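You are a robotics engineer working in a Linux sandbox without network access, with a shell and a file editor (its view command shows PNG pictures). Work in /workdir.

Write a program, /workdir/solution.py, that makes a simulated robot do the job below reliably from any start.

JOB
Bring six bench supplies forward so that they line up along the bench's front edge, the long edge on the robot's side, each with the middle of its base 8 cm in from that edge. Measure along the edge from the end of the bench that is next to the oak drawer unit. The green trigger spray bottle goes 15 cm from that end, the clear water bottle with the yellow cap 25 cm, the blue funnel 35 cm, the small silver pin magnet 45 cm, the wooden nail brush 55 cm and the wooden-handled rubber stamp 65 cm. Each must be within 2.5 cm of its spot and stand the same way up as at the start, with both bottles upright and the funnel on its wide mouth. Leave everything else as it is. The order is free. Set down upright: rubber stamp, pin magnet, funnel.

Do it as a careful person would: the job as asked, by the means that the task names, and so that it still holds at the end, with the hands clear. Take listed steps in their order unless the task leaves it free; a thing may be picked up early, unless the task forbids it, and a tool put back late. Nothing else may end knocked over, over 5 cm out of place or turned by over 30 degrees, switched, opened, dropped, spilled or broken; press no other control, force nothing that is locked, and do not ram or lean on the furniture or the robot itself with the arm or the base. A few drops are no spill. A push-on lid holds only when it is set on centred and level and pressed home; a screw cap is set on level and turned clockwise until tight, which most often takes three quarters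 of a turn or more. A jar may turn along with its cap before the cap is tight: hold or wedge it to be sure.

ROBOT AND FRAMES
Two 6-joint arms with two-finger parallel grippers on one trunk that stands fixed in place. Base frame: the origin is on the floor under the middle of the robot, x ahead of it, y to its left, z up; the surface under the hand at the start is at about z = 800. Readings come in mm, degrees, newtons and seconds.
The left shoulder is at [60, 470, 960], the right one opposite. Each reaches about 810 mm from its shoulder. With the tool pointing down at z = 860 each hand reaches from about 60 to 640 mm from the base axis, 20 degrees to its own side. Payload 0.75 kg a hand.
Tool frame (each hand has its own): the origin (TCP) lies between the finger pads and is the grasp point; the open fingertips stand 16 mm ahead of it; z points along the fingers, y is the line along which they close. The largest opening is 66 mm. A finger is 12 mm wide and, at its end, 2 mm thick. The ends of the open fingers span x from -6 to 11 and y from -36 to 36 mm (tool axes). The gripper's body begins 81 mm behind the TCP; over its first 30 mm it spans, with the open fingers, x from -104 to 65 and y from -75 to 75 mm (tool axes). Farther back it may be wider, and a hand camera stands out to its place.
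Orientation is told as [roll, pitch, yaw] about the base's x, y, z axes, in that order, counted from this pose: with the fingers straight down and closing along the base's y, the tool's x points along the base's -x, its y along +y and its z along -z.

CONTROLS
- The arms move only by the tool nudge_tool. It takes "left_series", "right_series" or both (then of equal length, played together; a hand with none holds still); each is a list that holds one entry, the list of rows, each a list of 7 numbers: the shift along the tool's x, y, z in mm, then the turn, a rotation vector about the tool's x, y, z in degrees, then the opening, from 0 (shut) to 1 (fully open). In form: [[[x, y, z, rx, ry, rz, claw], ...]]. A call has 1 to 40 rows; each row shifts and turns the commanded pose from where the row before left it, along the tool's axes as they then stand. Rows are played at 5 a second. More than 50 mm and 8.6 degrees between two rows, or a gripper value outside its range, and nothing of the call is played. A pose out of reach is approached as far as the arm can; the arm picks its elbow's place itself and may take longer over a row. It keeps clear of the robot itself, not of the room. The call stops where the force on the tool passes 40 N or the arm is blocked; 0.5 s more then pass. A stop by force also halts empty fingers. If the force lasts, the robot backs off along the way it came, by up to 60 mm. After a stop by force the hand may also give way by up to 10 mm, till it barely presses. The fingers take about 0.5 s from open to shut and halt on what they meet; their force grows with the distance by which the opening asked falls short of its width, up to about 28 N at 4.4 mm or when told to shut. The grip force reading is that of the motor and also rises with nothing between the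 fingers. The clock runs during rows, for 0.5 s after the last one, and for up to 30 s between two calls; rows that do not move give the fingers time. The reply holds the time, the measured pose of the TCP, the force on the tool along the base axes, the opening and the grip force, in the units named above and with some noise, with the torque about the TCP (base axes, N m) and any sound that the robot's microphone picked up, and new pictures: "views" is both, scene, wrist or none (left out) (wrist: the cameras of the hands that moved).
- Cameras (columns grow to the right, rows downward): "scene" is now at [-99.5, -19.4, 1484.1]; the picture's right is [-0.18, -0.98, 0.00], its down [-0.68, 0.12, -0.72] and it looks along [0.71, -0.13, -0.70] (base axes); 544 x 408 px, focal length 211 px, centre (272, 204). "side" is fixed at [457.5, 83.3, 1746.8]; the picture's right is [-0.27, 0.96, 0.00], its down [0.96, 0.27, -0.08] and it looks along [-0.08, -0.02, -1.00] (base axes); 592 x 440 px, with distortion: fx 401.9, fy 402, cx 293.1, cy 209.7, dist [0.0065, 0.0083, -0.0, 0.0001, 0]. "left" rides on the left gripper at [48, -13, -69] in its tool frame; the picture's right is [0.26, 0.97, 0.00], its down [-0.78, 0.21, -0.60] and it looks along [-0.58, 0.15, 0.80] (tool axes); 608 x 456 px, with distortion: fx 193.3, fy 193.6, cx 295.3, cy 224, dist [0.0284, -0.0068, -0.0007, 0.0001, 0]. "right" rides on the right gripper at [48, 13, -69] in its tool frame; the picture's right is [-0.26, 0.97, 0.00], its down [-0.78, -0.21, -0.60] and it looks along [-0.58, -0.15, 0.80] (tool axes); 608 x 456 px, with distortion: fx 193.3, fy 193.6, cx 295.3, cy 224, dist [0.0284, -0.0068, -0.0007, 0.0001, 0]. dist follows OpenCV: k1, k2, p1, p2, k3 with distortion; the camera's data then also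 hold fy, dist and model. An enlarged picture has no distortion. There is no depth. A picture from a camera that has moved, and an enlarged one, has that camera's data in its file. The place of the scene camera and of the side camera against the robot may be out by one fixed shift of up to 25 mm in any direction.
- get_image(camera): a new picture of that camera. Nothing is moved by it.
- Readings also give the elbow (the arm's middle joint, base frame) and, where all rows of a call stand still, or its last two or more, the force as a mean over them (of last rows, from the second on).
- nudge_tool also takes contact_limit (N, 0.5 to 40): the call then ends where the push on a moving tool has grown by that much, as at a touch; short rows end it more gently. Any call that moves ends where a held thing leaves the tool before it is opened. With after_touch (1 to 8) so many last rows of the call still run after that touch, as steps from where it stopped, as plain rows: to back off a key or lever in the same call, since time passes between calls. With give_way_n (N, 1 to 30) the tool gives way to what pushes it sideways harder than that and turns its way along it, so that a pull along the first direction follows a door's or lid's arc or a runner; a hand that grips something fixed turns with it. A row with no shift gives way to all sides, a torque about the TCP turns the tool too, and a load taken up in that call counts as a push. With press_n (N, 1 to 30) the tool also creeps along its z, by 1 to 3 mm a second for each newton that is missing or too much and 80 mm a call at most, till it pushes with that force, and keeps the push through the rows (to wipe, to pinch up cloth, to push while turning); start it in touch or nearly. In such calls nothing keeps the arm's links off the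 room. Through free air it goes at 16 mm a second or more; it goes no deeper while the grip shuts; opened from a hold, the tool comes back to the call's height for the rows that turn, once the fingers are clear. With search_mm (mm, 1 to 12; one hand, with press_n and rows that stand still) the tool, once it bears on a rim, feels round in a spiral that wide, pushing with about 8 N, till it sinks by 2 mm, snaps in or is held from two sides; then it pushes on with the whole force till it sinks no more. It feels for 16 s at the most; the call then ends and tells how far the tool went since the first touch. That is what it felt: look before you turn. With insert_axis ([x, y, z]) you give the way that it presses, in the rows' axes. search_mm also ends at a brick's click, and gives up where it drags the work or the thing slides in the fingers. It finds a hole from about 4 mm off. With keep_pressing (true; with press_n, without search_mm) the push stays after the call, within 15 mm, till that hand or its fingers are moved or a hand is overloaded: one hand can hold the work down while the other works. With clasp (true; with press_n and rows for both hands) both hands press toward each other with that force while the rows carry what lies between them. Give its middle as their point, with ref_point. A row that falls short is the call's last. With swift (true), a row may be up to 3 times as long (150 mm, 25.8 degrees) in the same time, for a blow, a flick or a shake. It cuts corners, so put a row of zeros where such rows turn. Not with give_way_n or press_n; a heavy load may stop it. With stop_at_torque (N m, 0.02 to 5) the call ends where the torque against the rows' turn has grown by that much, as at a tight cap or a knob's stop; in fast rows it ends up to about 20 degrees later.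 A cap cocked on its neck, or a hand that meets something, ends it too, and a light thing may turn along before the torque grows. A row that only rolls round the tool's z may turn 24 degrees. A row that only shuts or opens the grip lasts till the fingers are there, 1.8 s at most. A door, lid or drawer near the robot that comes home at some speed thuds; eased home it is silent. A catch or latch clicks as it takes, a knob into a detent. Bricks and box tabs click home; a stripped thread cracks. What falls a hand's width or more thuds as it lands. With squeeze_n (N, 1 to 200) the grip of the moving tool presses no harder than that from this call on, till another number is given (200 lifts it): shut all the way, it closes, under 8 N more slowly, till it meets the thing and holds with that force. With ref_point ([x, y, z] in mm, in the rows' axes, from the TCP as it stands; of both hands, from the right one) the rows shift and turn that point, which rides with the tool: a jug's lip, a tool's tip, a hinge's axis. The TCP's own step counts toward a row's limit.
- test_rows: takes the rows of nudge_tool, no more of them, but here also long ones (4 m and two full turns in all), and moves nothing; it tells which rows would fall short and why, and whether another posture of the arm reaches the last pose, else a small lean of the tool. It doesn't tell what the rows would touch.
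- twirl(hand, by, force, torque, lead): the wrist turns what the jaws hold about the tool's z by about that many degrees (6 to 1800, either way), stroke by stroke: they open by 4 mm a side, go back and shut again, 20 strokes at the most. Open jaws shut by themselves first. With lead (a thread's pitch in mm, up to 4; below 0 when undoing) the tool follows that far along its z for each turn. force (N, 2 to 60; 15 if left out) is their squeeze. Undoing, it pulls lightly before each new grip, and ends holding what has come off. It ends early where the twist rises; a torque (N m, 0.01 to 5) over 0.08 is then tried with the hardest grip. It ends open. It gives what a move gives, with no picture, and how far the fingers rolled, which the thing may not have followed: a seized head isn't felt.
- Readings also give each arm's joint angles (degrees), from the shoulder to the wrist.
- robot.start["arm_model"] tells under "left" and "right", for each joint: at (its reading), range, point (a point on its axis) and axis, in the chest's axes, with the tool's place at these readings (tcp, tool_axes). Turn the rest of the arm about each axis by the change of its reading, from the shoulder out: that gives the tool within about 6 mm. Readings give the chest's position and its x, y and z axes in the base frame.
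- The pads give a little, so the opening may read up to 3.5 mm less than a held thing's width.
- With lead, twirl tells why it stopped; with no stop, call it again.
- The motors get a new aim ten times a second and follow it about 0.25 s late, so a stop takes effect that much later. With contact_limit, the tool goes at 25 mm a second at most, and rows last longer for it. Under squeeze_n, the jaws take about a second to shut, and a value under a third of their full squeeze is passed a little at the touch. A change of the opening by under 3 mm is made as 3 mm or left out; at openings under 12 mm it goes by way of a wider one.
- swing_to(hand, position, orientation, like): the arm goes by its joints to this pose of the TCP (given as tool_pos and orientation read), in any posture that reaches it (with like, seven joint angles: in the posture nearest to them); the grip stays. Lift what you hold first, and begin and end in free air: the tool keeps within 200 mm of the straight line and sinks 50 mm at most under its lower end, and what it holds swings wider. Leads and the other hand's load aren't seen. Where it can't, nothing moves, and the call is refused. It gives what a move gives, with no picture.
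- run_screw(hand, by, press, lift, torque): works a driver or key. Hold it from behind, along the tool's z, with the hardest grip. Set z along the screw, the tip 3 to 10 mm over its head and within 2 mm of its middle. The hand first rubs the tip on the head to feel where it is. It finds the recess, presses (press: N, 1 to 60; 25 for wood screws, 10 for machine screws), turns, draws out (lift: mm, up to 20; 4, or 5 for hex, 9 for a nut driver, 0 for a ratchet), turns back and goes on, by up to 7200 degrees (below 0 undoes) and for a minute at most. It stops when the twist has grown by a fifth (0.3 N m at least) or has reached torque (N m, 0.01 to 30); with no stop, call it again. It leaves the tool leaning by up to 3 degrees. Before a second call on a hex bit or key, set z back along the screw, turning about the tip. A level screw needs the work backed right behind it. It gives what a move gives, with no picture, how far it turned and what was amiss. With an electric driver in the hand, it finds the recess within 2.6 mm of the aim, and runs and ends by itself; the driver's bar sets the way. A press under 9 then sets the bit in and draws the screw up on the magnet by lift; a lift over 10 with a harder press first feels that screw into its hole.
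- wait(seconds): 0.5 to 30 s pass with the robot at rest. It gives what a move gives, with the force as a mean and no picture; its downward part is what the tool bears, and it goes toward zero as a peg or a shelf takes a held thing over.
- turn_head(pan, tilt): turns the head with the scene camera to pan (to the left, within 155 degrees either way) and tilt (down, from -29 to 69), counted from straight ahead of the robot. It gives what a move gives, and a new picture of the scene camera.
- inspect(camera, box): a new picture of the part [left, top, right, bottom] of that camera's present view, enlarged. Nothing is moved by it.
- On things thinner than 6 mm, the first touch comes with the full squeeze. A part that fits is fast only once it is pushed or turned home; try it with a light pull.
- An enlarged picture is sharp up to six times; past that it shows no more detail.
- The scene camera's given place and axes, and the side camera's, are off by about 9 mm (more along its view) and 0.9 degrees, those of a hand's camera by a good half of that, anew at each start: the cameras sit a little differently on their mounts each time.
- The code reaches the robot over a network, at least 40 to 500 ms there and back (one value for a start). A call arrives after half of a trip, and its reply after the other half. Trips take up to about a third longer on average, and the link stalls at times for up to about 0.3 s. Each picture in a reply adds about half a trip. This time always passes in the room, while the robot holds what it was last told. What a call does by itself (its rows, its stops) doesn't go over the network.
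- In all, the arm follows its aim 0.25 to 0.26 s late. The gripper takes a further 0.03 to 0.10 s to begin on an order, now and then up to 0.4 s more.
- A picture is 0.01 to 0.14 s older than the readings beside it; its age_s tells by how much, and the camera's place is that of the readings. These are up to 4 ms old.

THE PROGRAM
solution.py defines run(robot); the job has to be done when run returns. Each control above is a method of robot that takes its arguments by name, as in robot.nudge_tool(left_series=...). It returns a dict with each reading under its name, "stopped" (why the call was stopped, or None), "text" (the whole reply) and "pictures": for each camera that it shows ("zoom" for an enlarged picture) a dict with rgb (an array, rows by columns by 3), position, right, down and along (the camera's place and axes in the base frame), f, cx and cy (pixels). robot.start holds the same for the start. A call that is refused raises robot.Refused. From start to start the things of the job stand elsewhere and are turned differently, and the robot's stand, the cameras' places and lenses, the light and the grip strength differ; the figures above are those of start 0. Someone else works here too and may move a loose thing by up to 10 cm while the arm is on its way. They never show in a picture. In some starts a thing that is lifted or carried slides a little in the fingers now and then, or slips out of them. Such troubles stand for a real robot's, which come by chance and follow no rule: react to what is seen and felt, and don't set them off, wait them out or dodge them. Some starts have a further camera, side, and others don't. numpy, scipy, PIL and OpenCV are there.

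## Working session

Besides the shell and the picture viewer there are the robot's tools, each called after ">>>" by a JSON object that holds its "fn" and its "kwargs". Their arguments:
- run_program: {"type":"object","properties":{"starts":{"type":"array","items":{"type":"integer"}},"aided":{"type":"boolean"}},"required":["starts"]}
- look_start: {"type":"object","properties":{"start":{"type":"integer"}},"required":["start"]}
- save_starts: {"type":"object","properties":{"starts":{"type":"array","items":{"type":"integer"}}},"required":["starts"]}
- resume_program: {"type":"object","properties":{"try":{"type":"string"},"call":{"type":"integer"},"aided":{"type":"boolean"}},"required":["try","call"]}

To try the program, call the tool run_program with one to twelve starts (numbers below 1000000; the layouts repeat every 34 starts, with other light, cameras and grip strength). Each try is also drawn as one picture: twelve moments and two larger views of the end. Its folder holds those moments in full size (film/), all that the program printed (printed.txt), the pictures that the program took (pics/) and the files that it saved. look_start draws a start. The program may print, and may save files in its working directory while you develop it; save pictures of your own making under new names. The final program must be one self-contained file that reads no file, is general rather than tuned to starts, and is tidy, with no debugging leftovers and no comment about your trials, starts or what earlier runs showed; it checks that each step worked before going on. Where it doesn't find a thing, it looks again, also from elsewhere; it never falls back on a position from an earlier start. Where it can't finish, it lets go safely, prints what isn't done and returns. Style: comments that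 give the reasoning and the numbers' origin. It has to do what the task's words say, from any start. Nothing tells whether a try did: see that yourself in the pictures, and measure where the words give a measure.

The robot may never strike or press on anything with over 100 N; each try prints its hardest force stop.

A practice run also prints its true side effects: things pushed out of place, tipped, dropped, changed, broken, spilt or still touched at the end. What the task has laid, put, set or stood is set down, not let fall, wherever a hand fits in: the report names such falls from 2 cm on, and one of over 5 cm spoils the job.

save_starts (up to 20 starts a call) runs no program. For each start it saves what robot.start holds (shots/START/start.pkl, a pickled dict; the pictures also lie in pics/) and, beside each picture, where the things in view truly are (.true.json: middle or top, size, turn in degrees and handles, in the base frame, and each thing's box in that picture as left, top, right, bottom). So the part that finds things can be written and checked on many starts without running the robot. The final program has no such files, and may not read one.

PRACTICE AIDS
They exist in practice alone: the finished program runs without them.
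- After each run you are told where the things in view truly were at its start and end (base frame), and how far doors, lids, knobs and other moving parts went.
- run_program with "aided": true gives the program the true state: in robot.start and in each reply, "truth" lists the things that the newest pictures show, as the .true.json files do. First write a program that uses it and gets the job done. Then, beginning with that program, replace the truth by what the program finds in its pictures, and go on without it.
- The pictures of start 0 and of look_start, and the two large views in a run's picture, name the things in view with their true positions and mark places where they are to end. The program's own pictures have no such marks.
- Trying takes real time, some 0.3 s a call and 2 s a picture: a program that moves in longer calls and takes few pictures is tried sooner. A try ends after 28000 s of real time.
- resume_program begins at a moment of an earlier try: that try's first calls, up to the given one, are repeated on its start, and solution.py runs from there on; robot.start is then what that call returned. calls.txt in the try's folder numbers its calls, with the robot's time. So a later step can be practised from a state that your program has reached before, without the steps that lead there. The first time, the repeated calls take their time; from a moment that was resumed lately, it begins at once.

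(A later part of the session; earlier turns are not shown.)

View /workdir/v/a.png

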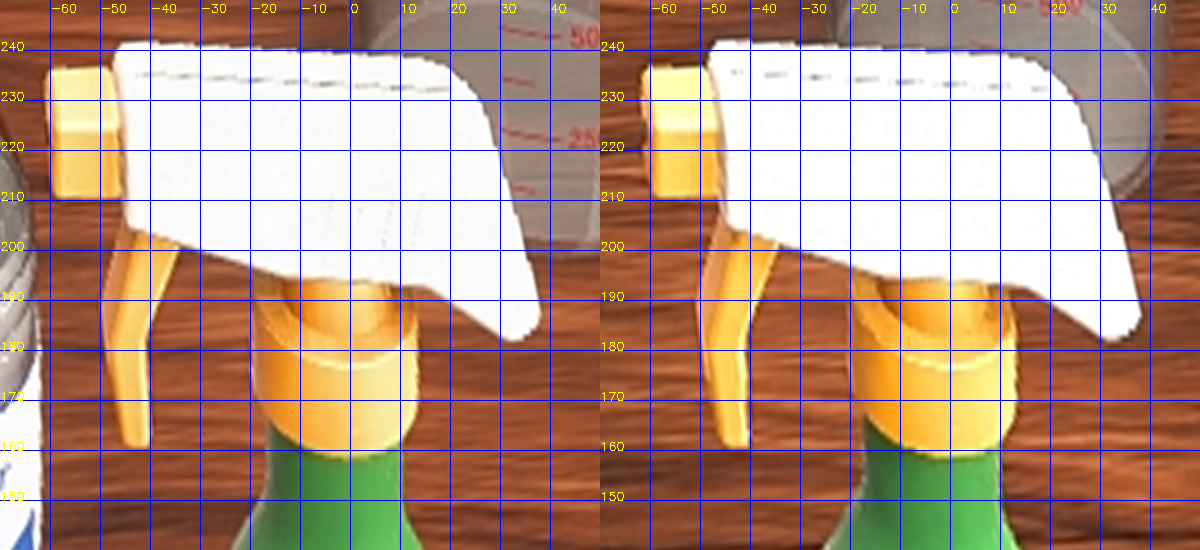

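```bash
cd /workdir && ls && wc -l src/*.py && cat src/p0.py
```

```text
build.py
dv.py
kin.py
lg.py
lib.py
mos.py
o1.txt
o2.txt
par.json
pics
runs
shots
shp.py
sm.sh
solution.py
src
start0
t1.py
t10.py
t11.py
t12.py
t2.py
t3.py
t4.py
t5.py
t6.py
t7.py
t8.py
t9.py
tbl.py
v
vis0.py
vis1.py
   76 src/dev.py
  212 src/p0.py
  380 src/p1.py
  214 src/p2.py
  279 src/p3.py
  253 src/p4.py
 1414 total
"""Line up six bench supplies along the front edge of the bench.

The head camera maps the bench: outlines of simple solid models are fitted to enlarged
pictures.  The same fit, in a hand's own camera, tells where that hand truly is, which the
joint readings give only to some degrees.  A planner chooses the order, the hand and the lean of
each grip.  Every step is checked, and after every move the bench is mapped anew.

Units are mm, degrees and N.  Rotation vectors inside fits are in radians.
"""
import collections
import itertools

import cv2
import numpy as np
from scipy.linalg import block_diag
from scipy.spatial import ConvexHull, cKDTree
from scipy.spatial.transform import Rotation

TOP = 800.0                     # the bench top; the map takes it as exact
UP = np.array([0.0, 0.0, 1.0])
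EDGE_IN = 80.0                  # from the task: every base this far in from the front edge


class Trouble(Exception):
    """A step did not work; the hand has to let go, withdraw and look again."""


# ------------------------------------------------------------------ rotations

def about(axis, degrees):
    """Rotation matrices about the x, y or z axis (0, 1, 2), for an angle or an array of them."""
    a = np.radians(np.asarray(degrees, float))
    i, j = (axis + 1) % 3, (axis + 2) % 3
    R = np.zeros(a.shape + (3, 3))
    R[..., axis, axis] = 1
    R[..., i, i] = R[..., j, j] = np.cos(a)
    R[..., j, i], R[..., i, j] = np.sin(a), -np.sin(a)
    return R


def turn(vector):
    return Rotation.from_rotvec(vector).as_matrix()


def vector_of(R):
    return Rotation.from_matrix(R).as_rotvec()


def flip(R):
    return np.swapaxes(R, -1, -2)


def wrap(degrees):
    return (degrees + 180) % 360 - 180


def ramp(x, zero, one):
    return np.clip((x - zero) / (one - zero), 0, 1)


def spread(mm, degrees):
    """Covariance of a pose from the deviations of its place and of its turn, per axis."""
    return np.diag(np.r_[np.ones(3) * mm, np.radians(np.ones(3) * degrees)] ** 2) + 1e-12 * np.eye(6)


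# ------------------------------------------------------------------ the things
# Each thing is a list of (colour, points) whose convex hulls make up its solid, with the origin
# in the middle of its base.  The sizes were measured on enlarged pictures of the things.

def rings(*levels, n=24, power=2.0):
    """Level rings (z, radius[, radius along y[, middle's x]]); a higher power squares them."""
    t = np.arange(n) * 2 * np.pi / n
    k = (abs(np.cos(t)) ** power + abs(np.sin(t)) ** power) ** (-1 / power)
    points = []
    for z, rx, *more in levels:
        ry, x = (more + [0])[:2] if more else (rx, 0)
        points.append(np.c_[x + rx * k * np.cos(t), ry * k * np.sin(t), np.full(n, z)])
    return np.vstack(points)


def slab(*corners):
    """A solid that is symmetric in y, from its corners (x, half width, z)."""
    return np.array([(x, side * w, z) for x, w, z in corners for side in (-1, 1)], float)


def thin(points, cell):
    return points[np.unique(np.round(points / cell), axis=0, return_index=True)[1]]


def skin(parts, cell=10.0):
    """Points about a cell apart on the surface of a solid, for judging clearances."""
    points = []
    for _, corners in parts:
        for triangle in corners[ConvexHull(corners).simplices]:
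            n = int(np.ptp(triangle, axis=0).max() / (cell / 2)) + 1
            mix = np.array([(i, j, n - i - j) for i in range(n + 1) for j in range(n + 1 - i)]) / n
            points.append(mix @ triangle)
    return thin(np.vstack(points), cell)


class Kind:
    """What is known of one of the six things, and how it is gripped.

    parts: the solid; the first part is searched for by its colour, a part with none only hides.
    along: its spot, from the end of the bench.   period: the turn after which it looks the same.
    height, width: of the gripped place, on its axis.   flat: gripped on the faces across its y.
    least: the credit that a find needs, between what the thing and what look-alikes earn.
    """

    def __init__(self, name, along, period, height, width, parts, flat=False, heavy=False, least=0.5):
        self.name, self.along, self.period, self.height, self.width = name, along, period, height, width
        self.parts, self.flat, self.heavy, self.least = parts, flat, heavy, least
        self.skin = skin(parts)
        self.opening = min(width + 30, 62)      # 12 to 15 mm of play for each finger
        self.squeeze = 28 if heavy else 20      # a full bottle needs the whole grip force


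# The spots are the task's, except that the funnel (115 mm across) and the water bottle (64 mm)
# would stand only 10 mm apart there: they and their neighbours give way by up to 6 of the 25 mm
# allowed.  The spray bottle is held by its head, well behind the trigger, and the magnet so high
# that the fingertips stay above its wider base.
KINDS = [
    Kind("spray bottle", along=150 - 5, period=360, height=208, width=25, flat=True, heavy=True, parts=[
        ("green", np.vstack([rings((0, 38, 24), (10, 40, 26), (80, 40, 26), n=32, power=2.5),
                             rings((100, 33, 23), (137, 14, 13))])),
        ("green", rings((137, 13), (163, 13), n=16)),
        ("orange", rings((163, 16.5), (180, 16.5))),
        ("orange", rings((180, 11), (197, 11), n=16)),
        ("white", slab((-45, 11, 204), (-45, 11, 224), (-14, 13, 196), (20, 12, 198), (26, 11, 221), (34, 10, 208))),
        ("white", slab((18, 11, 199), (34, 10, 208), (39, 7, 187), (33, 7, 186))),
        ("orange", slab((-59, 7.5, 207), (-59, 7.5, 222), (-45, 7.5, 207), (-45, 7.5, 222))),
        ("orange", slab((-46, 7, 158), (-42, 7, 158), (-44, 7, 201), (-35, 7, 201)))]),
    Kind("water bottle", along=250 - 6, period=0, height=207, width=32, heavy=True, parts=[
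        ("yellow", rings((198, 15.8), (215, 15.8), (217, 14))),
        ("clear", rings((0, 28), (14, 31.5), (128, 32.5), (158, 24), (198, 11)))]),
    Kind("funnel", along=350 + 6, period=360, height=100, width=15, parts=[
        ("blue", rings((0, 57.2), (5, 57.2), (71.5, 8.7), n=36)),
        ("blue", rings((71.5, 8.7), (125, 5.9), n=16)),
        ("blue", rings((0, 16, 10, 61.5), (2, 16, 10, 61.5), n=12))]),
    Kind("rubber stamp", along=650, period=180, height=60, width=32, parts=[
        ("wood", rings((37.5, 7.8), (52.6, 14.1), (61.2, 16.2), (69.4, 14.2), (75, 9.5), (78, 3))),
        ("wood", rings((15, 7.8), (37.5, 7.8), n=16)),
        ("wood", rings((5, 31, 15.5), (15, 31, 15.5), n=48, power=14)),
        (None, rings((0, 29, 14), (5, 29, 14), n=16, power=14))]),
    Kind("nail brush", along=550, period=180, height=25, width=36, flat=True, least=0.72, parts=[
        ("wood", rings((16.3, 47.2, 18), (31.4, 47.2, 18), (34, 46, 15.7), n=48, power=6)),
        (None, rings((0, 41, 13), (16.3, 41, 13), n=16, power=6))]),
    Kind("pin magnet", along=450 + 3, period=0, height=28, width=15, parts=[
        ("steel", rings((3, 10.8), (4.5, 10.8), (8.5, 4.2))),
        ("steel", rings((22.5, 6.5), (24, 7.5), (26, 7.5))),
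        (None, rings((0, 10), (3, 10))),        # its upright sides mirror the bench
        (None, rings((8.5, 4), (22.5, 4), n=12))]),
]

# The bench top, from its near corner by the drawer unit: x runs inward, y along the front edge.
# It comes in squares along those two edges, so that a camera above it sees some of them whole.
BENCH = [("top", np.array([(x + i, y + j, 0.0) for i in (0, 160) for j in (0, 160)]))
         for x in range(0, 640, 160) for y in range(0, 960, 160) if x * y == 0]
PLATE = 36.0            # its thickness

# One finger in the tool's axes, y counted from its pad: the wedge at its end, whose straight edges
# were measured in the hand's camera, and the bulk behind it, which only hides things.
FINGER = [
    ("finger", np.array([(7.2, 0, 16), (-2.7, 0, 16), (27.4, 6.6, -55), (-27, 6.6, -55),
                         (17, 20.9, -31.9), (-12, 20.9, -31.9)])),
    (None, np.array([(x, y, z) for y, z in ((19, -27), (33, -31), (40, -45), (32, -62), (5, -62))
                     for x in (-22, 3 - 0.45 * z)]))]


class Body:
    """A solid, a camera or a hand at a pose in the map."""

    def __init__(self, p, R, parts=(), kind=None):
        self.p, self.R, self.kind = np.array(p, float), np.array(R, float), kind
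        self.parts = kind.parts if kind else parts

    def copy(self):
        return Body(self.p, self.R, self.parts, self.kind)

    def place(self, points):
        return points @ self.R.T + self.p

    def carry(self, rider):
        """A body that is given in this one's axes, in the map's."""
        return Body(self.place(rider.p), self.R @ rider.R, rider.parts, rider.kind)

    def own_axes(self, other):
        """A body of the map, in this one's axes."""
        return Body((other.p - self.p) @ self.R, self.R.T @ other.R, other.parts, other.kind)

    def offset_from(self, other):
        return np.r_[self.p - other.p, vector_of(self.R @ other.R.T)]

    @property
    def yaw(self):
        return np.degrees(np.arctan2(self.R[1, 0] - self.R[0, 1], self.R[0, 0] + self.R[1, 1]))

    @property
    def lean(self):
        return np.degrees(np.arccos(np.clip(self.R[2, 2], -1, 1)))

    @property
    def points(self):
        return self.place(self.kind.skin)


ORIGIN = Body(np.zeros(3), np.eye(3))


def fingers(opening):
    return [Body([0, side * opening / 2, 0], np.diag([1, side, 1]), FINGER) for side in (1, -1)]
```

```bash
cd /workdir && cat src/p1.py
```

```text
# ------------------------------------------------------------------ pictures

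def likeness(logs, colour):
    """How much each pixel looks like a colour, 0 to 1, from the logarithms of red, green, blue.

    Ratios of the channels do not change with brightness.  The limits lie between the values of
    the thing and those of the red-brown bench, with room for the cameras' colour casts.
    """
    red, green, blue = logs
    a, b = red - green, green - blue
    if colour == "blue":
        return ramp(b, -0.1, -0.3) * ramp(a, 0.05, -0.1)
    if colour == "green":
        return ramp(a, -0.05, -0.25) * ramp(b, 0, 0.15)
    if colour == "yellow":
        pale = 1 - 0.75 * ramp(green, 5.35, 5.55)       # overexposure washes the colour out
        return ramp((b - a) / pale, 0.15, 0.35) * ramp(a, -0.2, -0.05) * ramp(a, 0.45, 0.3) * ramp(green, 4.3, 4.7)
    if colour == "orange":
        return ramp(b - a, 0.05, 0.25) * ramp(a, 0, 0.1) * ramp(b, 0.35, 0.5)
    if colour == "wood":
        return ramp(a - b, 0.2, 0.05) * ramp(a, 0.5, 0.4) * ramp(a, -0.1, -0.03) * ramp(b, 0.05, 0.14) * ramp(green, 4.2, 4.7)
    if colour == "white":
        return ramp(np.hypot(a, b), 0.25, 0.12) * ramp(green, 4.6, 5)
    if colour in ("steel", "clear"):
        return ramp(abs(a + b), 0.6, 0.3)
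    if colour == "finger":
        return ramp(green, 4.9, 4.6) * np.maximum(ramp(a, 0.45, 0.3), ramp(red, 4.3, 4.0))
    bench = ramp(a, 0.3, 0.45) * ramp(a - b, -0.2, 0.0)
    if colour == "top":     # a falls by about 0.2 to the plate's front face, and again to the floor
        usual = np.median(a[bench > 0.9]) if bench.max() > 0.9 else 0.6
        return ramp(a, usual - 0.36, usual - 0.02)
    return bench


def camera_of(picture):
    axes = np.array([picture["right"], picture["down"], picture["along"]], float).T
    return Body(picture["position"], turn(vector_of(axes)))


class View:
    """A picture without distortion, from a camera that rides on a carrier at a mount.

    The riders, in the carrier's axes, move with the camera and hide what lies behind them.
    """

    def __init__(self, picture, carrier, mount=ORIGIN, riders=()):
        self.carrier, self.mount, self.riders = carrier, mount, riders
        self.rgb, self.f = np.ascontiguousarray(picture["rgb"]), picture["f"]
        self.centre = np.array([picture["cx"], picture["cy"]]) - 0.5
        if picture.get("dist") is not None:
            lens = [np.array([[self.f, 0, self.centre[0]], [0, fy, self.centre[1]], [0, 0, 1]])
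                    for fy in (picture["fy"], self.f)]
            self.rgb = cv2.undistort(self.rgb, lens[0], np.array(picture["dist"], float), None, lens[1])
        self.size = np.array(self.rgb.shape[1::-1])
        self.logs = cv2.split(np.log(cv2.GaussianBlur(self.rgb.astype(np.float32), (0, 0), 0.7) + 10))
        self.maps = {}

    @property
    def camera(self):
        return self.carrier.carry(self.mount)

    def colour(self, name):
        if name not in self.maps:
            self.maps[name] = likeness(self.logs, name)
        return self.maps[name]

    def project(self, points):
        """Pixels and depths of points of the map."""
        camera = self.camera
        c = (points - camera.p) @ camera.R
        return c[..., :2] / np.maximum(c[..., 2:], 5) * self.f + self.centre, c[..., 2]

    def on_level(self, pixels, z):
        """Where the rays through pixels meet the level z."""
        camera = self.camera
        rays = np.insert((np.asarray(pixels, float) - self.centre) / self.f, 2, 1, axis=-1) @ camera.R.T
        return camera.p + rays * (z - camera.p[2]) / np.minimum(rays[..., 2:], -1e-3)

    def pick(self, image, pixels):
        """The values of an image at pixels; those outside take the border's."""
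        at = np.clip(np.round(pixels).astype(int), 0, self.size - 1)
        return image[at[..., 1], at[..., 0]]

    def inside(self, pixels, border=5):
        return ((pixels > border) & (pixels < self.size - 1 - border)).all(-1)


def stitch(tiles):
    """One picture from enlarged tiles of the same view."""
    corners = -np.array([(tile["cx"], tile["cy"]) for tile in tiles])
    origin = corners.min(0)
    at = np.round(corners - origin).astype(int)
    h, w = tiles[0]["rgb"].shape[:2]
    rgb = np.zeros((at[:, 1].max() + h, at[:, 0].max() + w, 3), np.uint8)
    for tile, (x, y) in zip(tiles, at):
        rgb[y:y + h, x:x + w] = tile["rgb"]
    return dict(tiles[0], rgb=rgb, cx=-origin[0], cy=-origin[1])


# ------------------------------------------------------------------ fitting outlines

def render(view, bodies):
    """The parts in view, far ones first, and an image of their numbers (255: none)."""
    drawn = []
    for body in list(bodies) + [view.carrier.carry(rider) for rider in view.riders]:
        for colour, corners in body.parts:
            colour, points = colour if body in bodies else None, body.place(corners)
            pixels, depth = view.project(points)
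            if depth.min() > 8:
                hull = cv2.convexHull(pixels.astype(np.float32), returnPoints=False)[:, 0]
                drawn.append((np.inf if colour == "top" else depth.mean(), body, colour, points[hull], pixels[hull], depth[hull]))
    drawn.sort(key=lambda part: -part[0])
    labels = np.full(view.size[::-1], 255, np.uint8)
    for number, part in enumerate(drawn):
        cv2.fillConvexPoly(labels, np.round(part[4] * 8).astype(np.int32), number, 8, 3)
    return drawn, labels


def outline(view, bodies, wanted=None, step=3.0):
    """Samples of the visible outlines: (body, colour, points, pixels, outward normals) per part."""
    drawn, labels = render(view, bodies)
    found = []
    for number, (_, body, colour, points, pixels, depth) in enumerate(drawn):
        if colour is None or (wanted is not None and body not in wanted):
            continue
        sides = np.roll(pixels, -1, 0) - pixels
        lengths = np.linalg.norm(sides, axis=1)
        ends = np.r_[0, np.cumsum(lengths)]
        s = np.arange(step / 2, ends[-1], step)
        i = np.searchsorted(ends, s, "right") - 1
        j, t = (i + 1) % len(pixels), (s - ends[i]) / lengths[i]
        at = pixels[i] + sides[i] * t[:, None]
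        normals = np.c_[sides[i, 1], -sides[i, 0]] / lengths[i, None]
        t = (t / depth[j] / (t / depth[j] + (1 - t) / depth[i]))[:, None]     # perspective
        on = points[i] * (1 - t) + points[j] * t
        # An edge shows only where its own part lies inside, and nothing nearer or alike outside.
        own, masks = np.zeros(256, bool), np.zeros(256, bool)
        for other, part in enumerate(drawn):
            own[other] = part[2] == colour and part[1] is body
            masks[other] = part[2] == colour or other > number
        keep = view.inside(at) & own[view.pick(labels, at - 2 * normals)]
        for out in (2, 4):
            keep &= ~masks[view.pick(labels, at + out * normals)]
        local = (on - body.p) @ body.R
        if colour == "top":             # only the front edge and the end are edges of the bench
            keep &= (local[:, 0] < 1) | (local[:, 1] < 1)
        if colour == "finger":          # the wedge's back runs into the rest of the finger
            keep &= local[:, 2] > -45
        if keep.any():
            found.append((body, colour, on[keep], at[keep], normals[keep]))
    return found


def nearest_edges(view, colour, pixels, normals, reach):
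    """For each sample: how far out the colour ends in the picture, and how clearly (0 to 1)."""
    s = np.arange(-reach - 4, reach + 4.5)
    line = (pixels[:, None] + s[:, None] * normals[:, None]).astype(np.float32)
    like, rgb = (cv2.remap(image, line, None, cv2.INTER_LINEAR, borderMode=cv2.BORDER_REPLICATE)
                 .astype(np.float32) for image in (view.colour(colour), view.rgb))
    i, row = np.arange(3, len(s) - 3), np.arange(len(pixels))
    drop = np.clip(sum(like[:, i - k] - like[:, i + k] for k in (1, 2, 3)) / 3, 0, 1)
    slope = np.linalg.norm(rgb[:, i + 1] - rgb[:, i - 1] + (rgb[:, i + 2] - rgb[:, i - 2]) / 2, axis=2)
    merit = drop * np.sqrt(slope) * (1 - 0.4 * (s[i] / (reach + 1)) ** 2)
    best = merit[:, 1:-1].argmax(1) + 1
    for _ in range(2):      # the colour picks the edge; the steepest slope places it
        here = slope[row, best]
        best += np.where(slope[row, best + 1] > here, 1, np.where(slope[row, best - 1] > here, -1, 0))
        best = np.clip(best, 1, len(i) - 2)
    low, mid, high = (slope[row, best + k] for k in (-1, 0, 1))
    fraction = np.clip((high - low) / 2 / np.maximum(2 * mid - low - high, 1e-3), -0.7, 0.7)
    return s[i][best] + fraction, np.clip(2 * drop[row, best], 0, 1) * ramp(mid, 10, 40)


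def best_shift(view, samples, radius):
    """The shift in the picture that best lays outlines on their colours, and its mean merit."""
    if not samples:
        return np.zeros(2), 0.0
    steps = np.linspace(-radius, radius, 2 * int(min(radius / 1.5, 20)) + 1)
    shifts = np.stack(np.meshgrid(steps, steps), -1).reshape(-1, 2)
    thin = 1 + sum(len(part[3]) for part in samples) // 150
    merit, count = np.zeros(len(shifts)), 0
    for _, colour, _, pixels, normals in samples:
        at, out = pixels[::thin] + shifts[:, None], normals[::thin]
        for gap in (2, 4):
            like = view.colour(colour)
            merit += (view.pick(like, at - gap * out) - view.pick(like, at + gap * out)).sum(1)
            count += len(out)
    merit *= 1 - 0.15 * (shifts ** 2).sum(1) / radius ** 2
    return shifts[merit.argmax()], merit.max() / count


def fit(scenes, loose, reaches=(8, 5, 3, 3), shift=None, expected=None):
    """Moves the loose bodies and carriers {body: covariance} till the outlines meet the pictures.

    Each scene is a view and the bodies in it.  It is a robust Gauss-Newton fit that searches ever
    less far (reaches, px); with shift, a first step follows that shift of the picture.  Returns
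    the remaining covariances.
    """
    slots = {body: slice(6 * k, 6 * k + 6) for k, body in enumerate(loose)}
    before = [(expected or {}).get(body, body).copy() for body in loose]
    prior = np.zeros((6 * len(loose),) * 2)
    for body, slot in slots.items():
        prior[slot, slot] = np.linalg.inv(loose[body])
    normal = prior
    for reach in ((None,) if shift is not None else ()) + tuple(reaches):
        rows, gaps, weights = [], [], []
        for view, bodies in scenes:
            camera = view.camera
            wanted = None if view.carrier in slots else slots
            for body, colour, points, pixels, normals in outline(view, bodies, wanted):
                gap, weight = (nearest_edges(view, colour, pixels, normals, reach) if reach
                               else (normals @ shift, np.full(len(pixels), 0.1)))
                c = (points - camera.p) @ camera.R
                g = np.c_[normals, -(normals * c[:, :2]).sum(1) / c[:, 2]] * view.f / c[:, 2:] @ camera.R.T
                row = np.zeros((len(g), len(prior)))
                for mover, sign in ((body, 1), (view.carrier, -1)):
                    if mover in slots:
                        row[:, slots[mover]] = sign * np.c_[g, np.cross(points - mover.p, g)]
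                # Neighbouring samples err alike, so a long outline counts for less per sample.
                rows.append(row), gaps.append(gap), weights.append(weight * 8 / (len(g) + 20))
        if not rows:
            break
        A, gap, weight = np.vstack(rows), np.concatenate(gaps), np.concatenate(weights)
        pull = prior @ np.concatenate([body.offset_from(old) for body, old in zip(loose, before)])
        x = np.zeros(len(prior))
        for scale in (reach, reach / 2, max(reach / 4, 1.2)) if reach else (1e3,):
            w = weight / (1 + ((gap - A @ x) / scale) ** 2) ** 2
            normal = A.T @ (A * w[:, None]) + prior
            x = np.linalg.solve(normal, A.T @ (w * gap) - pull)
        for body, slot in slots.items():
            body.p, body.R = body.p + x[slot][:3], turn(x[slot][3:]) @ body.R
    covariance = np.linalg.inv(normal)
    return {body: covariance[slot, slot] for body, slot in slots.items()}


def agreement(view, bodies, body):
    """The share of a body's visible outline that the picture bears out, and the samples' number."""
    good = [np.zeros(0)]
    for _, colour, _, pixels, normals in outline(view, bodies, [body], 2.0):
        gap, weight = nearest_edges(view, colour, pixels, normals, 4)
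        good.append(ramp(weight, 0.1, 0.5) * ramp(abs(gap), 3.0, 1.2))
    good = np.concatenate(good)
    return good.sum() / (len(good) + 3), len(good)


def filling(view, bodies, body):
    """The shares of a body's visible area that show its own colours and that show bare bench."""
    drawn, labels = render(view, bodies)
    own, bare, area = 0.0, 0.0, 1.0
    for number, (_, owner, colour, _, pixels, _) in enumerate(drawn):
        if owner is body and colour not in (None, "clear"):
            (x0, y0), (x1, y1) = np.maximum([pixels.min(0), pixels.max(0) + 1], 0).astype(int)
            box = np.s_[y0:y1, x0:x1]
            mask = labels[box] == number
            own += view.colour(colour)[box][mask].sum()
            bare += view.colour("bench")[box][mask].sum()
            area += mask.sum()
    return own / area, bare / area


# ------------------------------------------------------------------ finding the bench and the things

STANDING = spread([15, 15, 0], [0, 0, 20])      # a thing on the bench can only slide and turn
FIELD = np.array([[10, 10], [540, 900]])        # the part of the bench that the arms can reach


def find_bench(view):
    """The bench's corner next to the drawer unit, from the largest red-brown patch; or None."""
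    mask = (cv2.GaussianBlur(view.colour("top"), (0, 0), 2) > 0.55).astype(np.uint8)
    _, labels, stats, _ = cv2.connectedComponentsWithStats(cv2.morphologyEx(mask, cv2.MORPH_OPEN, np.ones((7, 7))))
    if len(stats) < 2:
        return None
    pixels = np.argwhere(labels[::2, ::2] == 1 + stats[1:, cv2.CC_STAT_AREA].argmax())[:, ::-1] * 2
    patch = view.on_level(pixels, TOP)
    corner = patch[(patch[:, 0] + patch[:, 1]).argmin()]
    ys = corner[1] + np.arange(40, 640, 30)
    xs = np.array([patch[abs(patch[:, 1] - y) < 3, 0].min(initial=1e4) for y in ys])
    yaw = np.degrees(np.median(np.arctan2(xs[:10] - xs[10:], ys[10:] - ys[:10])))
    bench = Body([corner[0], corner[1], TOP], about(2, yaw), BENCH)
    fit([(view, [bench])], {bench: spread([20, 20, 0], [0, 0, 3])}, (20, 12, 8))
    # The line found may be either edge of the plate's front face: lay both on the picture at once.
    shifts, edges = np.arange(-30, 31.0), [(0, y, z) for y in range(30, 600, 3) for z in (0, -PLATE)]
    level = np.array([view.pick(view.colour("top"), view.project(bench.place(np.add(edges, (x, 0, 0))))[0]).mean()
                      for x in shifts])
    bench.p += bench.R[:, 0] * shifts[3:-3][(level[6:] - level[:-6]).argmax()]
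    fit([(view, [bench])], {bench: spread([5, 5, 0], [0, 0, 1])}, (6, 4))
    return bench


def in_field(bench, points):
    local = ((points - bench.p) @ bench.R)[..., :2]
    return ((local > FIELD[0]) & (local < FIELD[1])).all(-1)


def cloud(things):
    """The surface points of things, and one far below the bench so that there is always one."""
    return np.vstack([[0, 0, 0]] + [thing.points for thing in things])


def gap_between(points, others):
    return cKDTree(others).query(points)[0].min()


def credit(view, others, thing):
    """0 to 1: how well a thing at this pose explains the picture; a hidden part earns little."""
    share, seen = agreement(view, others + [thing], thing)
    whole = sum(len(part[3]) for part in outline(view, [thing], step=2.0))
    own, _ = filling(view, others + [thing], thing)
    return share * ramp(own, 0.1, 0.6) * ramp(seen / max(whole, 1), 0.1, 0.55)


def colour_peaks(view, bench, kind, others, count=10):
    """Pixels where a patch like the first part of a thing lies, apart from the other things."""
    colour, corners = kind.parts[0]
    depth = view.project(bench.place(FIELD.mean(0) @ np.eye(2, 3)))[1]
    width = np.sort(np.ptp(corners, axis=0))[1:].mean() * view.f / max(depth, 200)
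    like = view.colour(colour) * (render(view, others)[1] == 255)
    small = cv2.resize(like, None, fx=0.5, fy=0.5, interpolation=cv2.INTER_AREA)
    blob = cv2.GaussianBlur(small, (0, 0), width / 8) - cv2.GaussianBlur(small, (0, 0), width / 2.5)
    peaks = np.argwhere((blob == cv2.dilate(blob, np.ones((int(width / 3) | 1,) * 2))) & (blob > 0.05))
    peaks = peaks[np.argsort(-blob[tuple(peaks.T)])][:, ::-1] * 2 + 0.5
    return peaks[in_field(bench, view.on_level(peaks, TOP + corners[:, 2].mean()))][:count], width


def best_turn(view, others, thing):
    """Turns a thing on its spot till its outline is best borne out; a hidden tab costs nothing."""
    def merit(R):
        turned = Body(thing.p, R, kind=thing.kind)
        return sum((view.pick(view.colour(colour), at - 2 * out) - view.pick(view.colour(colour), at + 2 * out) - 0.4).sum()
                   for _, colour, _, at, out in outline(view, others + [turned], [turned], 1.0))
    thing.R = max(about(2, np.arange(0, max(thing.kind.period, 1), 12)) @ thing.R, key=merit)


def find_thing(view, bench, kind, others):
    """The best pose of a thing in a picture and its credit: every colour patch, at every turn."""
    peaks, width = colour_peaks(view, bench, kind, others, 25 if kind.parts[0][0] == "steel" else 8)
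    middle = kind.parts[0][1].mean(0)
    guesses = []
    for peak, yaw in itertools.product(peaks, np.arange(0, max(kind.period, 1), 22.5)):
        R = bench.R @ about(2, yaw)
        thing = Body(view.on_level(peak, TOP + middle[2]) - R @ middle, R, kind=kind)
        shift, merit = best_shift(view, outline(view, [thing]), max(width / 2.5, 6))
        guesses.append((merit, thing, shift))
    best, best_credit = None, 0.0
    for _, thing, shift in sorted(guesses, key=lambda guess: -guess[0])[:8]:
        fit([(view, others + [thing])], {thing: STANDING}, (6, 4, 3), shift)
        earned = credit(view, others, thing)
        if earned > best_credit and gap_between(thing.points, cloud(others)) > 3:
            best, best_credit = thing, earned
    if best:
        best_turn(view, others, best)
        fit([(view, others + [best])], {best: STANDING}, (4, 3))
        best_credit = credit(view, others, best)
    return best, best_credit



def find_clutter(view, bench, things):
    """Points above the parts of the bench that show neither bare wood nor one of the six things."""
    known = cv2.dilate((render(view, things)[1] < 255).astype(np.uint8), np.ones((21, 21)))
    foreign = ((cv2.GaussianBlur(view.colour("bench"), (0, 0), 2) < 0.3) & (known == 0)).astype(np.uint8)
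    foreign = cv2.morphologyEx(foreign, cv2.MORPH_OPEN, np.ones((13, 13)))
    grid = bench.place(np.mgrid[20:FIELD[1, 0]:15, 20:FIELD[1, 1]:15, 0:1].reshape(3, -1).T)
    pixels = view.project(grid)[0]
    feet = grid[view.inside(pixels) & (view.pick(foreign, pixels) > 0)]
    return np.vstack([[0, 0, 0], feet + 25 * UP, feet + 55 * UP])       # as high as the trays


def find_things(view, bench, kinds, known):
    """{kind: thing} for those found.  A second round knows which things hide or touch which."""
    found = {}
    for kind in 2 * list(kinds):
        others = list(known) + [thing for thing in found.values() if thing.kind is not kind]
        before = credit(view, others, found[kind]) if kind in found else 0
        if before < 0.8:
            thing, earned = find_thing(view, bench, kind, others)
            if earned > max(kind.least, before):
                found[kind] = thing
    return found
```

```bash
cd /workdir && cat src/p2.py
```

```text
# ------------------------------------------------------------------ the arms
# A pose of a hand is (x, y, z, heading, tilt) in the map: the fingers lean forward from straight
# down by the tilt, toward the heading, and always close along a level line.

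# The links, as the robot's arm model gives them; the upper arm is cranked by 60 mm.
UPPER, CRANK, FORE, HAND = np.hypot(300, 60), np.degrees(np.arctan2(60, 300)), 300.0, 200.0
FULL_OPENING = 66.0


def axes_of(poses):
    return about(2, poses[..., 3]) @ about(1, 180 - poses[..., 4])


def chain(shoulder, q):
    """The tool's place and axes at joint angles q, and a point and the axis of each joint."""
    q = np.moveaxis(q, -1, 0)
    swing = about(2, q[0])
    elbow = shoulder + UPPER * (swing @ about(1, q[1] + CRANK))[..., 2]
    fore = swing @ about(1, q[1] + q[2])
    wrist = elbow + FORE * fore[..., 2]
    rolled = fore @ about(2, q[3])
    R = rolled @ about(1, q[4]) @ about(2, q[5])
    points = np.stack(np.broadcast_arrays(shoulder, shoulder, elbow, wrist, wrist, wrist), -2)
    axes = np.stack([swing[..., 2], swing[..., 1], swing[..., 1], fore[..., 2], rolled[..., 1], R[..., 2]], -2)
    return wrist + HAND * R[..., 2], R, points, axes


def joints_for(shoulder, p, R):
    """The joint angles (elbow up) for poses of the tool, and the wrist's way from the shoulder."""
    wrist = p - HAND * R[..., 2] - shoulder
    stretch = np.linalg.norm(wrist, axis=-1)
    d = np.clip(stretch, 50, UPPER + FORE - 1)
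    swing = np.degrees(np.arctan2(wrist[..., 1], wrist[..., 0]))
    line = np.degrees(np.arccos(wrist[..., 2] / stretch))
    upper = line - np.degrees(np.arccos((UPPER ** 2 + d ** 2 - FORE ** 2) / (2 * UPPER * d))) - CRANK
    fore = line + np.degrees(np.arccos((FORE ** 2 + d ** 2 - UPPER ** 2) / (2 * FORE * d)))
    M = flip(about(2, swing) @ about(1, fore)) @ R
    hand = np.degrees([np.arctan2(M[..., 1, 2], M[..., 0, 2]), np.arccos(np.clip(M[..., 2, 2], -1, 1)),
                       np.arctan2(M[..., 2, 1], -M[..., 2, 0])])
    return np.stack([swing, upper, fore - upper, *hand], -1), stretch


class Misreading:
    """A Kalman filter for how far a hand truly lies from where its motors are read.

    Its state is an offset of each joint, of the tool on its wrist and of the map against the
    base, and a rest that belongs to the posture of the last look and fades away from it.  The
    deviations follow the robot's description: some millimetres, and 2 to 6 degrees.
    """

    REST = spread(3, 0.7)

    def __init__(self, shoulder):
        self.shoulder, self.last, self.state = shoulder, np.zeros(6), np.zeros(24)
        self.covariance = block_diag(np.eye(6) * np.radians(1.5) ** 2, spread(3, 3), spread(12, 0.7), self.REST)

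    def likeness(self, q):
        return np.exp(-np.linalg.norm(q - self.last, axis=-1) / 80)

    def effects(self, q):
        """The shift and turn of the tool for each entry of the state."""
        p, R, points, axes = chain(self.shoulder, q)
        H = np.zeros(p.shape[:-1] + (6, 24))
        H[..., :3, :6], H[..., 3:, :6] = flip(np.cross(axes, p[..., None, :] - points)), flip(axes)
        H[..., :3, 6:9] = H[..., 3:, 9:12] = R
        H[..., 12:18] = np.eye(6)
        H[..., :3, 15:18] = flip(np.cross(np.eye(3), p[..., None, :] - [450, 0, TOP]))
        H[..., 18:] = np.eye(6) * self.likeness(q)[..., None, None]
        return H

    def error(self, q):
        e = self.effects(q) @ self.state
        return e[..., :3], turn(e[..., 3:])

    def come_to(self, q):
        """Moves the rest to the posture q; returns the covariance of the tool's pose there."""
        kept = self.likeness(q)
        fade = np.r_[np.ones(18), np.full(6, kept)]
        self.last, self.state = q, self.state * fade
        self.covariance = self.covariance * np.outer(fade, fade)
        self.covariance[18:, 18:] += (1 - kept ** 2) * self.REST + spread(0.7, 0.15)
        H = self.effects(q)
        return H @ self.covariance @ H.T

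    def learn(self, correction, remaining):
        """Takes in a fit that began with the covariance from come_to."""
        H = self.effects(self.last)
        before = H @ self.covariance @ H.T
        gain = self.covariance @ H.T @ np.linalg.inv(before)
        self.state = self.state + gain @ correction
        self.covariance = self.covariance - gain @ (before - remaining) @ gain.T


class Arm:
    """Moves one hand to poses of the map, in spite of soft joints and misread poses."""

    def __init__(self, robot, side):
        self.robot, self.side, self.outward = robot, side, 1 if side == "left" else -1
        self.shoulder = np.array([60.0, 470.0 * self.outward, 960.0])
        self.misreading = Misreading(self.shoulder)
        # Friction stops each joint short of its command, and the weight pulls it down: reading
        # less command, in degrees, when it turns backward and when it turns forward.  These are
        # usual values of this arm; they are measured anew after every move.
        self.lag = np.array([[0.3, 1.2, 0.8, 0.4, 0.4, 0.4], [-0.3, -0.6, -0.4, -0.4, -0.4, -0.4]])
        self.sense = np.zeros(6, int)
        self.read(robot.start)
        self.command, self.opening = self.as_read(robot.start), FULL_OPENING
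        self.pose = np.r_[self.command.p, 0, 0]
        self.mount = self.command.own_axes(camera_of(robot.start["pictures"][side]))
        # Out here the arm hides nothing from the head, and its camera faces the wall.
        self.rest = np.array([430, 440 * self.outward, 1180, -8 * self.outward, 58.0])
        self.held = None        # the thing in the fingers, in the tool's axes

    def as_read(self, reply):
        R = Rotation.from_euler("xyz", reply[self.side + "_orientation"], degrees=True).as_matrix()
        return Body(reply[self.side + "_tool_pos"], R * [-1, 1, -1])

    def read(self, reply):
        tool = self.as_read(reply)
        self.q, self.width = joints_for(self.shoulder, tool.p, tool.R)[0], reply[self.side + "_width"]

    @property
    def tool(self):
        """Where the tool is believed to be."""
        p, R = chain(self.shoulder, self.q)[:2]
        shift, twist = self.misreading.error(self.q)
        return Body(p + shift, twist @ R)

    def true_pose(self):
        tool = self.tool
        heading = np.degrees(np.arctan2(-tool.R[0, 1], tool.R[1, 1]))
        forward = about(2, heading)[:, 0] @ tool.R[:, 2]
        return np.r_[tool.p, self.pose[3] + wrap(heading - self.pose[3]), np.degrees(np.arctan2(forward, -tool.R[2, 2]))]

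    def joints(self, poses, rounds=3):
        """The readings at which the tool truly has these poses, and the wrist's stretch."""
        p, R = poses[..., :3], axes_of(poses)
        q, stretch = joints_for(self.shoulder, p, R)
        for _ in range(rounds):
            shift, twist = self.misreading.error(q)
            q, stretch = joints_for(self.shoulder, p - shift, flip(twist) @ R)
        return q, stretch

    def play(self, rows, views="none", **options):
        """Plays rows of shifts and turns; raises Trouble if they are cut short."""
        for first in range(0, len(rows), 40):
            series = [[*map(float, row), self.opening / FULL_OPENING] for row in rows[first:first + 40]]
            reply = self.robot.nudge_tool(**{self.side + "_series": [series]}, views=views, **options)
            self.read(reply)
            if reply["stopped"] or "out of reach" in reply["text"]:
                self.command = self.as_read(reply)      # the robot goes on from where it has got to
                raise Trouble(f"the {self.side} arm stopped: {reply['stopped'] or 'out of reach'}")
        return reply

    def drive(self, path, learn=True):
        """Runs through joint readings, one a row, with each joint's command ahead by its lag."""
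        rows, each, asked = [], np.arange(6), np.zeros(6, bool)
        for before, q in zip([self.q, *path], path):
            moving = abs(q - before) > 0.01
            self.sense, asked = np.where(moving, q > before, self.sense).astype(int), asked | moving
            aim = q - self.lag[self.sense, each]
            command = Body(*chain(self.shoulder, aim)[:2])
            step, self.command = self.command.own_axes(command), command
            twist = vector_of(step.R)
            n = 1 + int(max(np.linalg.norm(step.p) / 48, np.degrees(np.linalg.norm(twist)) / 8.3))
            rows += [[*(step.p @ turn(twist * k / n) / n), *np.degrees(twist / n)] for k in range(n)]
        self.play(rows + [np.zeros(6)])
        if learn:
            self.lag[self.sense[asked], each[asked]] = np.clip(self.q - aim, -5, 5)[asked]

    def follow(self, poses, pace, learn=True):
        """Goes through poses, at most pace mm a row, with a gentle start and end."""
        q = self.joints(poses)[0]
        q += np.linspace(1, 0, len(q))[:, None] * (self.q - q[0])
        rows = np.maximum(np.linalg.norm(np.diff(poses[:, :3], axis=0), axis=1) / pace,
                          abs(np.diff(q, axis=0) * [1, 1.5, 1.5, 1, 1, 1]).max(1) / (1.5 + pace / 7))
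        clock = np.r_[0, np.cumsum(rows + 1e-6)]
        speed = np.r_[0.3, 0.7, np.ones(max(int(clock[-1]) - 1, 0)), 0.7, 0.3]
        self.pose = poses[-1]
        ticks = np.cumsum(speed) / speed.sum() * clock[-1]
        self.drive(np.array([np.interp(ticks, clock, joint) for joint in q.T]).T, learn)

    def go(self, pose, pace, learn=True):
        self.follow(np.linspace(self.pose, pose, 12), pace, learn)

    def miss(self):
        return np.linalg.norm(self.tool.p - self.pose[:3])

    def settle(self, within):
        """Nudges the joints that friction has left short till the tool is that near its pose."""
        for _ in range(5):
            gap = self.joints(self.pose)[0] - self.q
            if self.miss() < within and abs(gap[3:]).max() < 2:
                break
            levers = np.radians([550, 550, 450, 150, 200, 60])     # mm at the tool for a degree
            gap[abs(gap) * levers < within / 2.5] = 0
            self.drive(self.q + np.outer([0.5, 1], gap))

    def open_to(self, opening, **options):
        self.opening = opening
        self.play([np.zeros(6)] * 3, **options)

    def picture(self):
        return self.play([np.zeros(6)], "wrist")["pictures"][self.side]

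    def find_mount(self):
        """Corrects the camera's place on the hand by where it sees the fingers, open and shut."""
        scenes = []
        for opening in (0.0, FULL_OPENING / 2, FULL_OPENING):
            self.open_to(opening)
            scenes.append((View(self.picture(), self.mount), fingers(self.width)))
        fit(scenes, {self.mount: spread(4, 0.6)}, (30, 24, 18, 13, 9, 6, 4, 3, 3))
```

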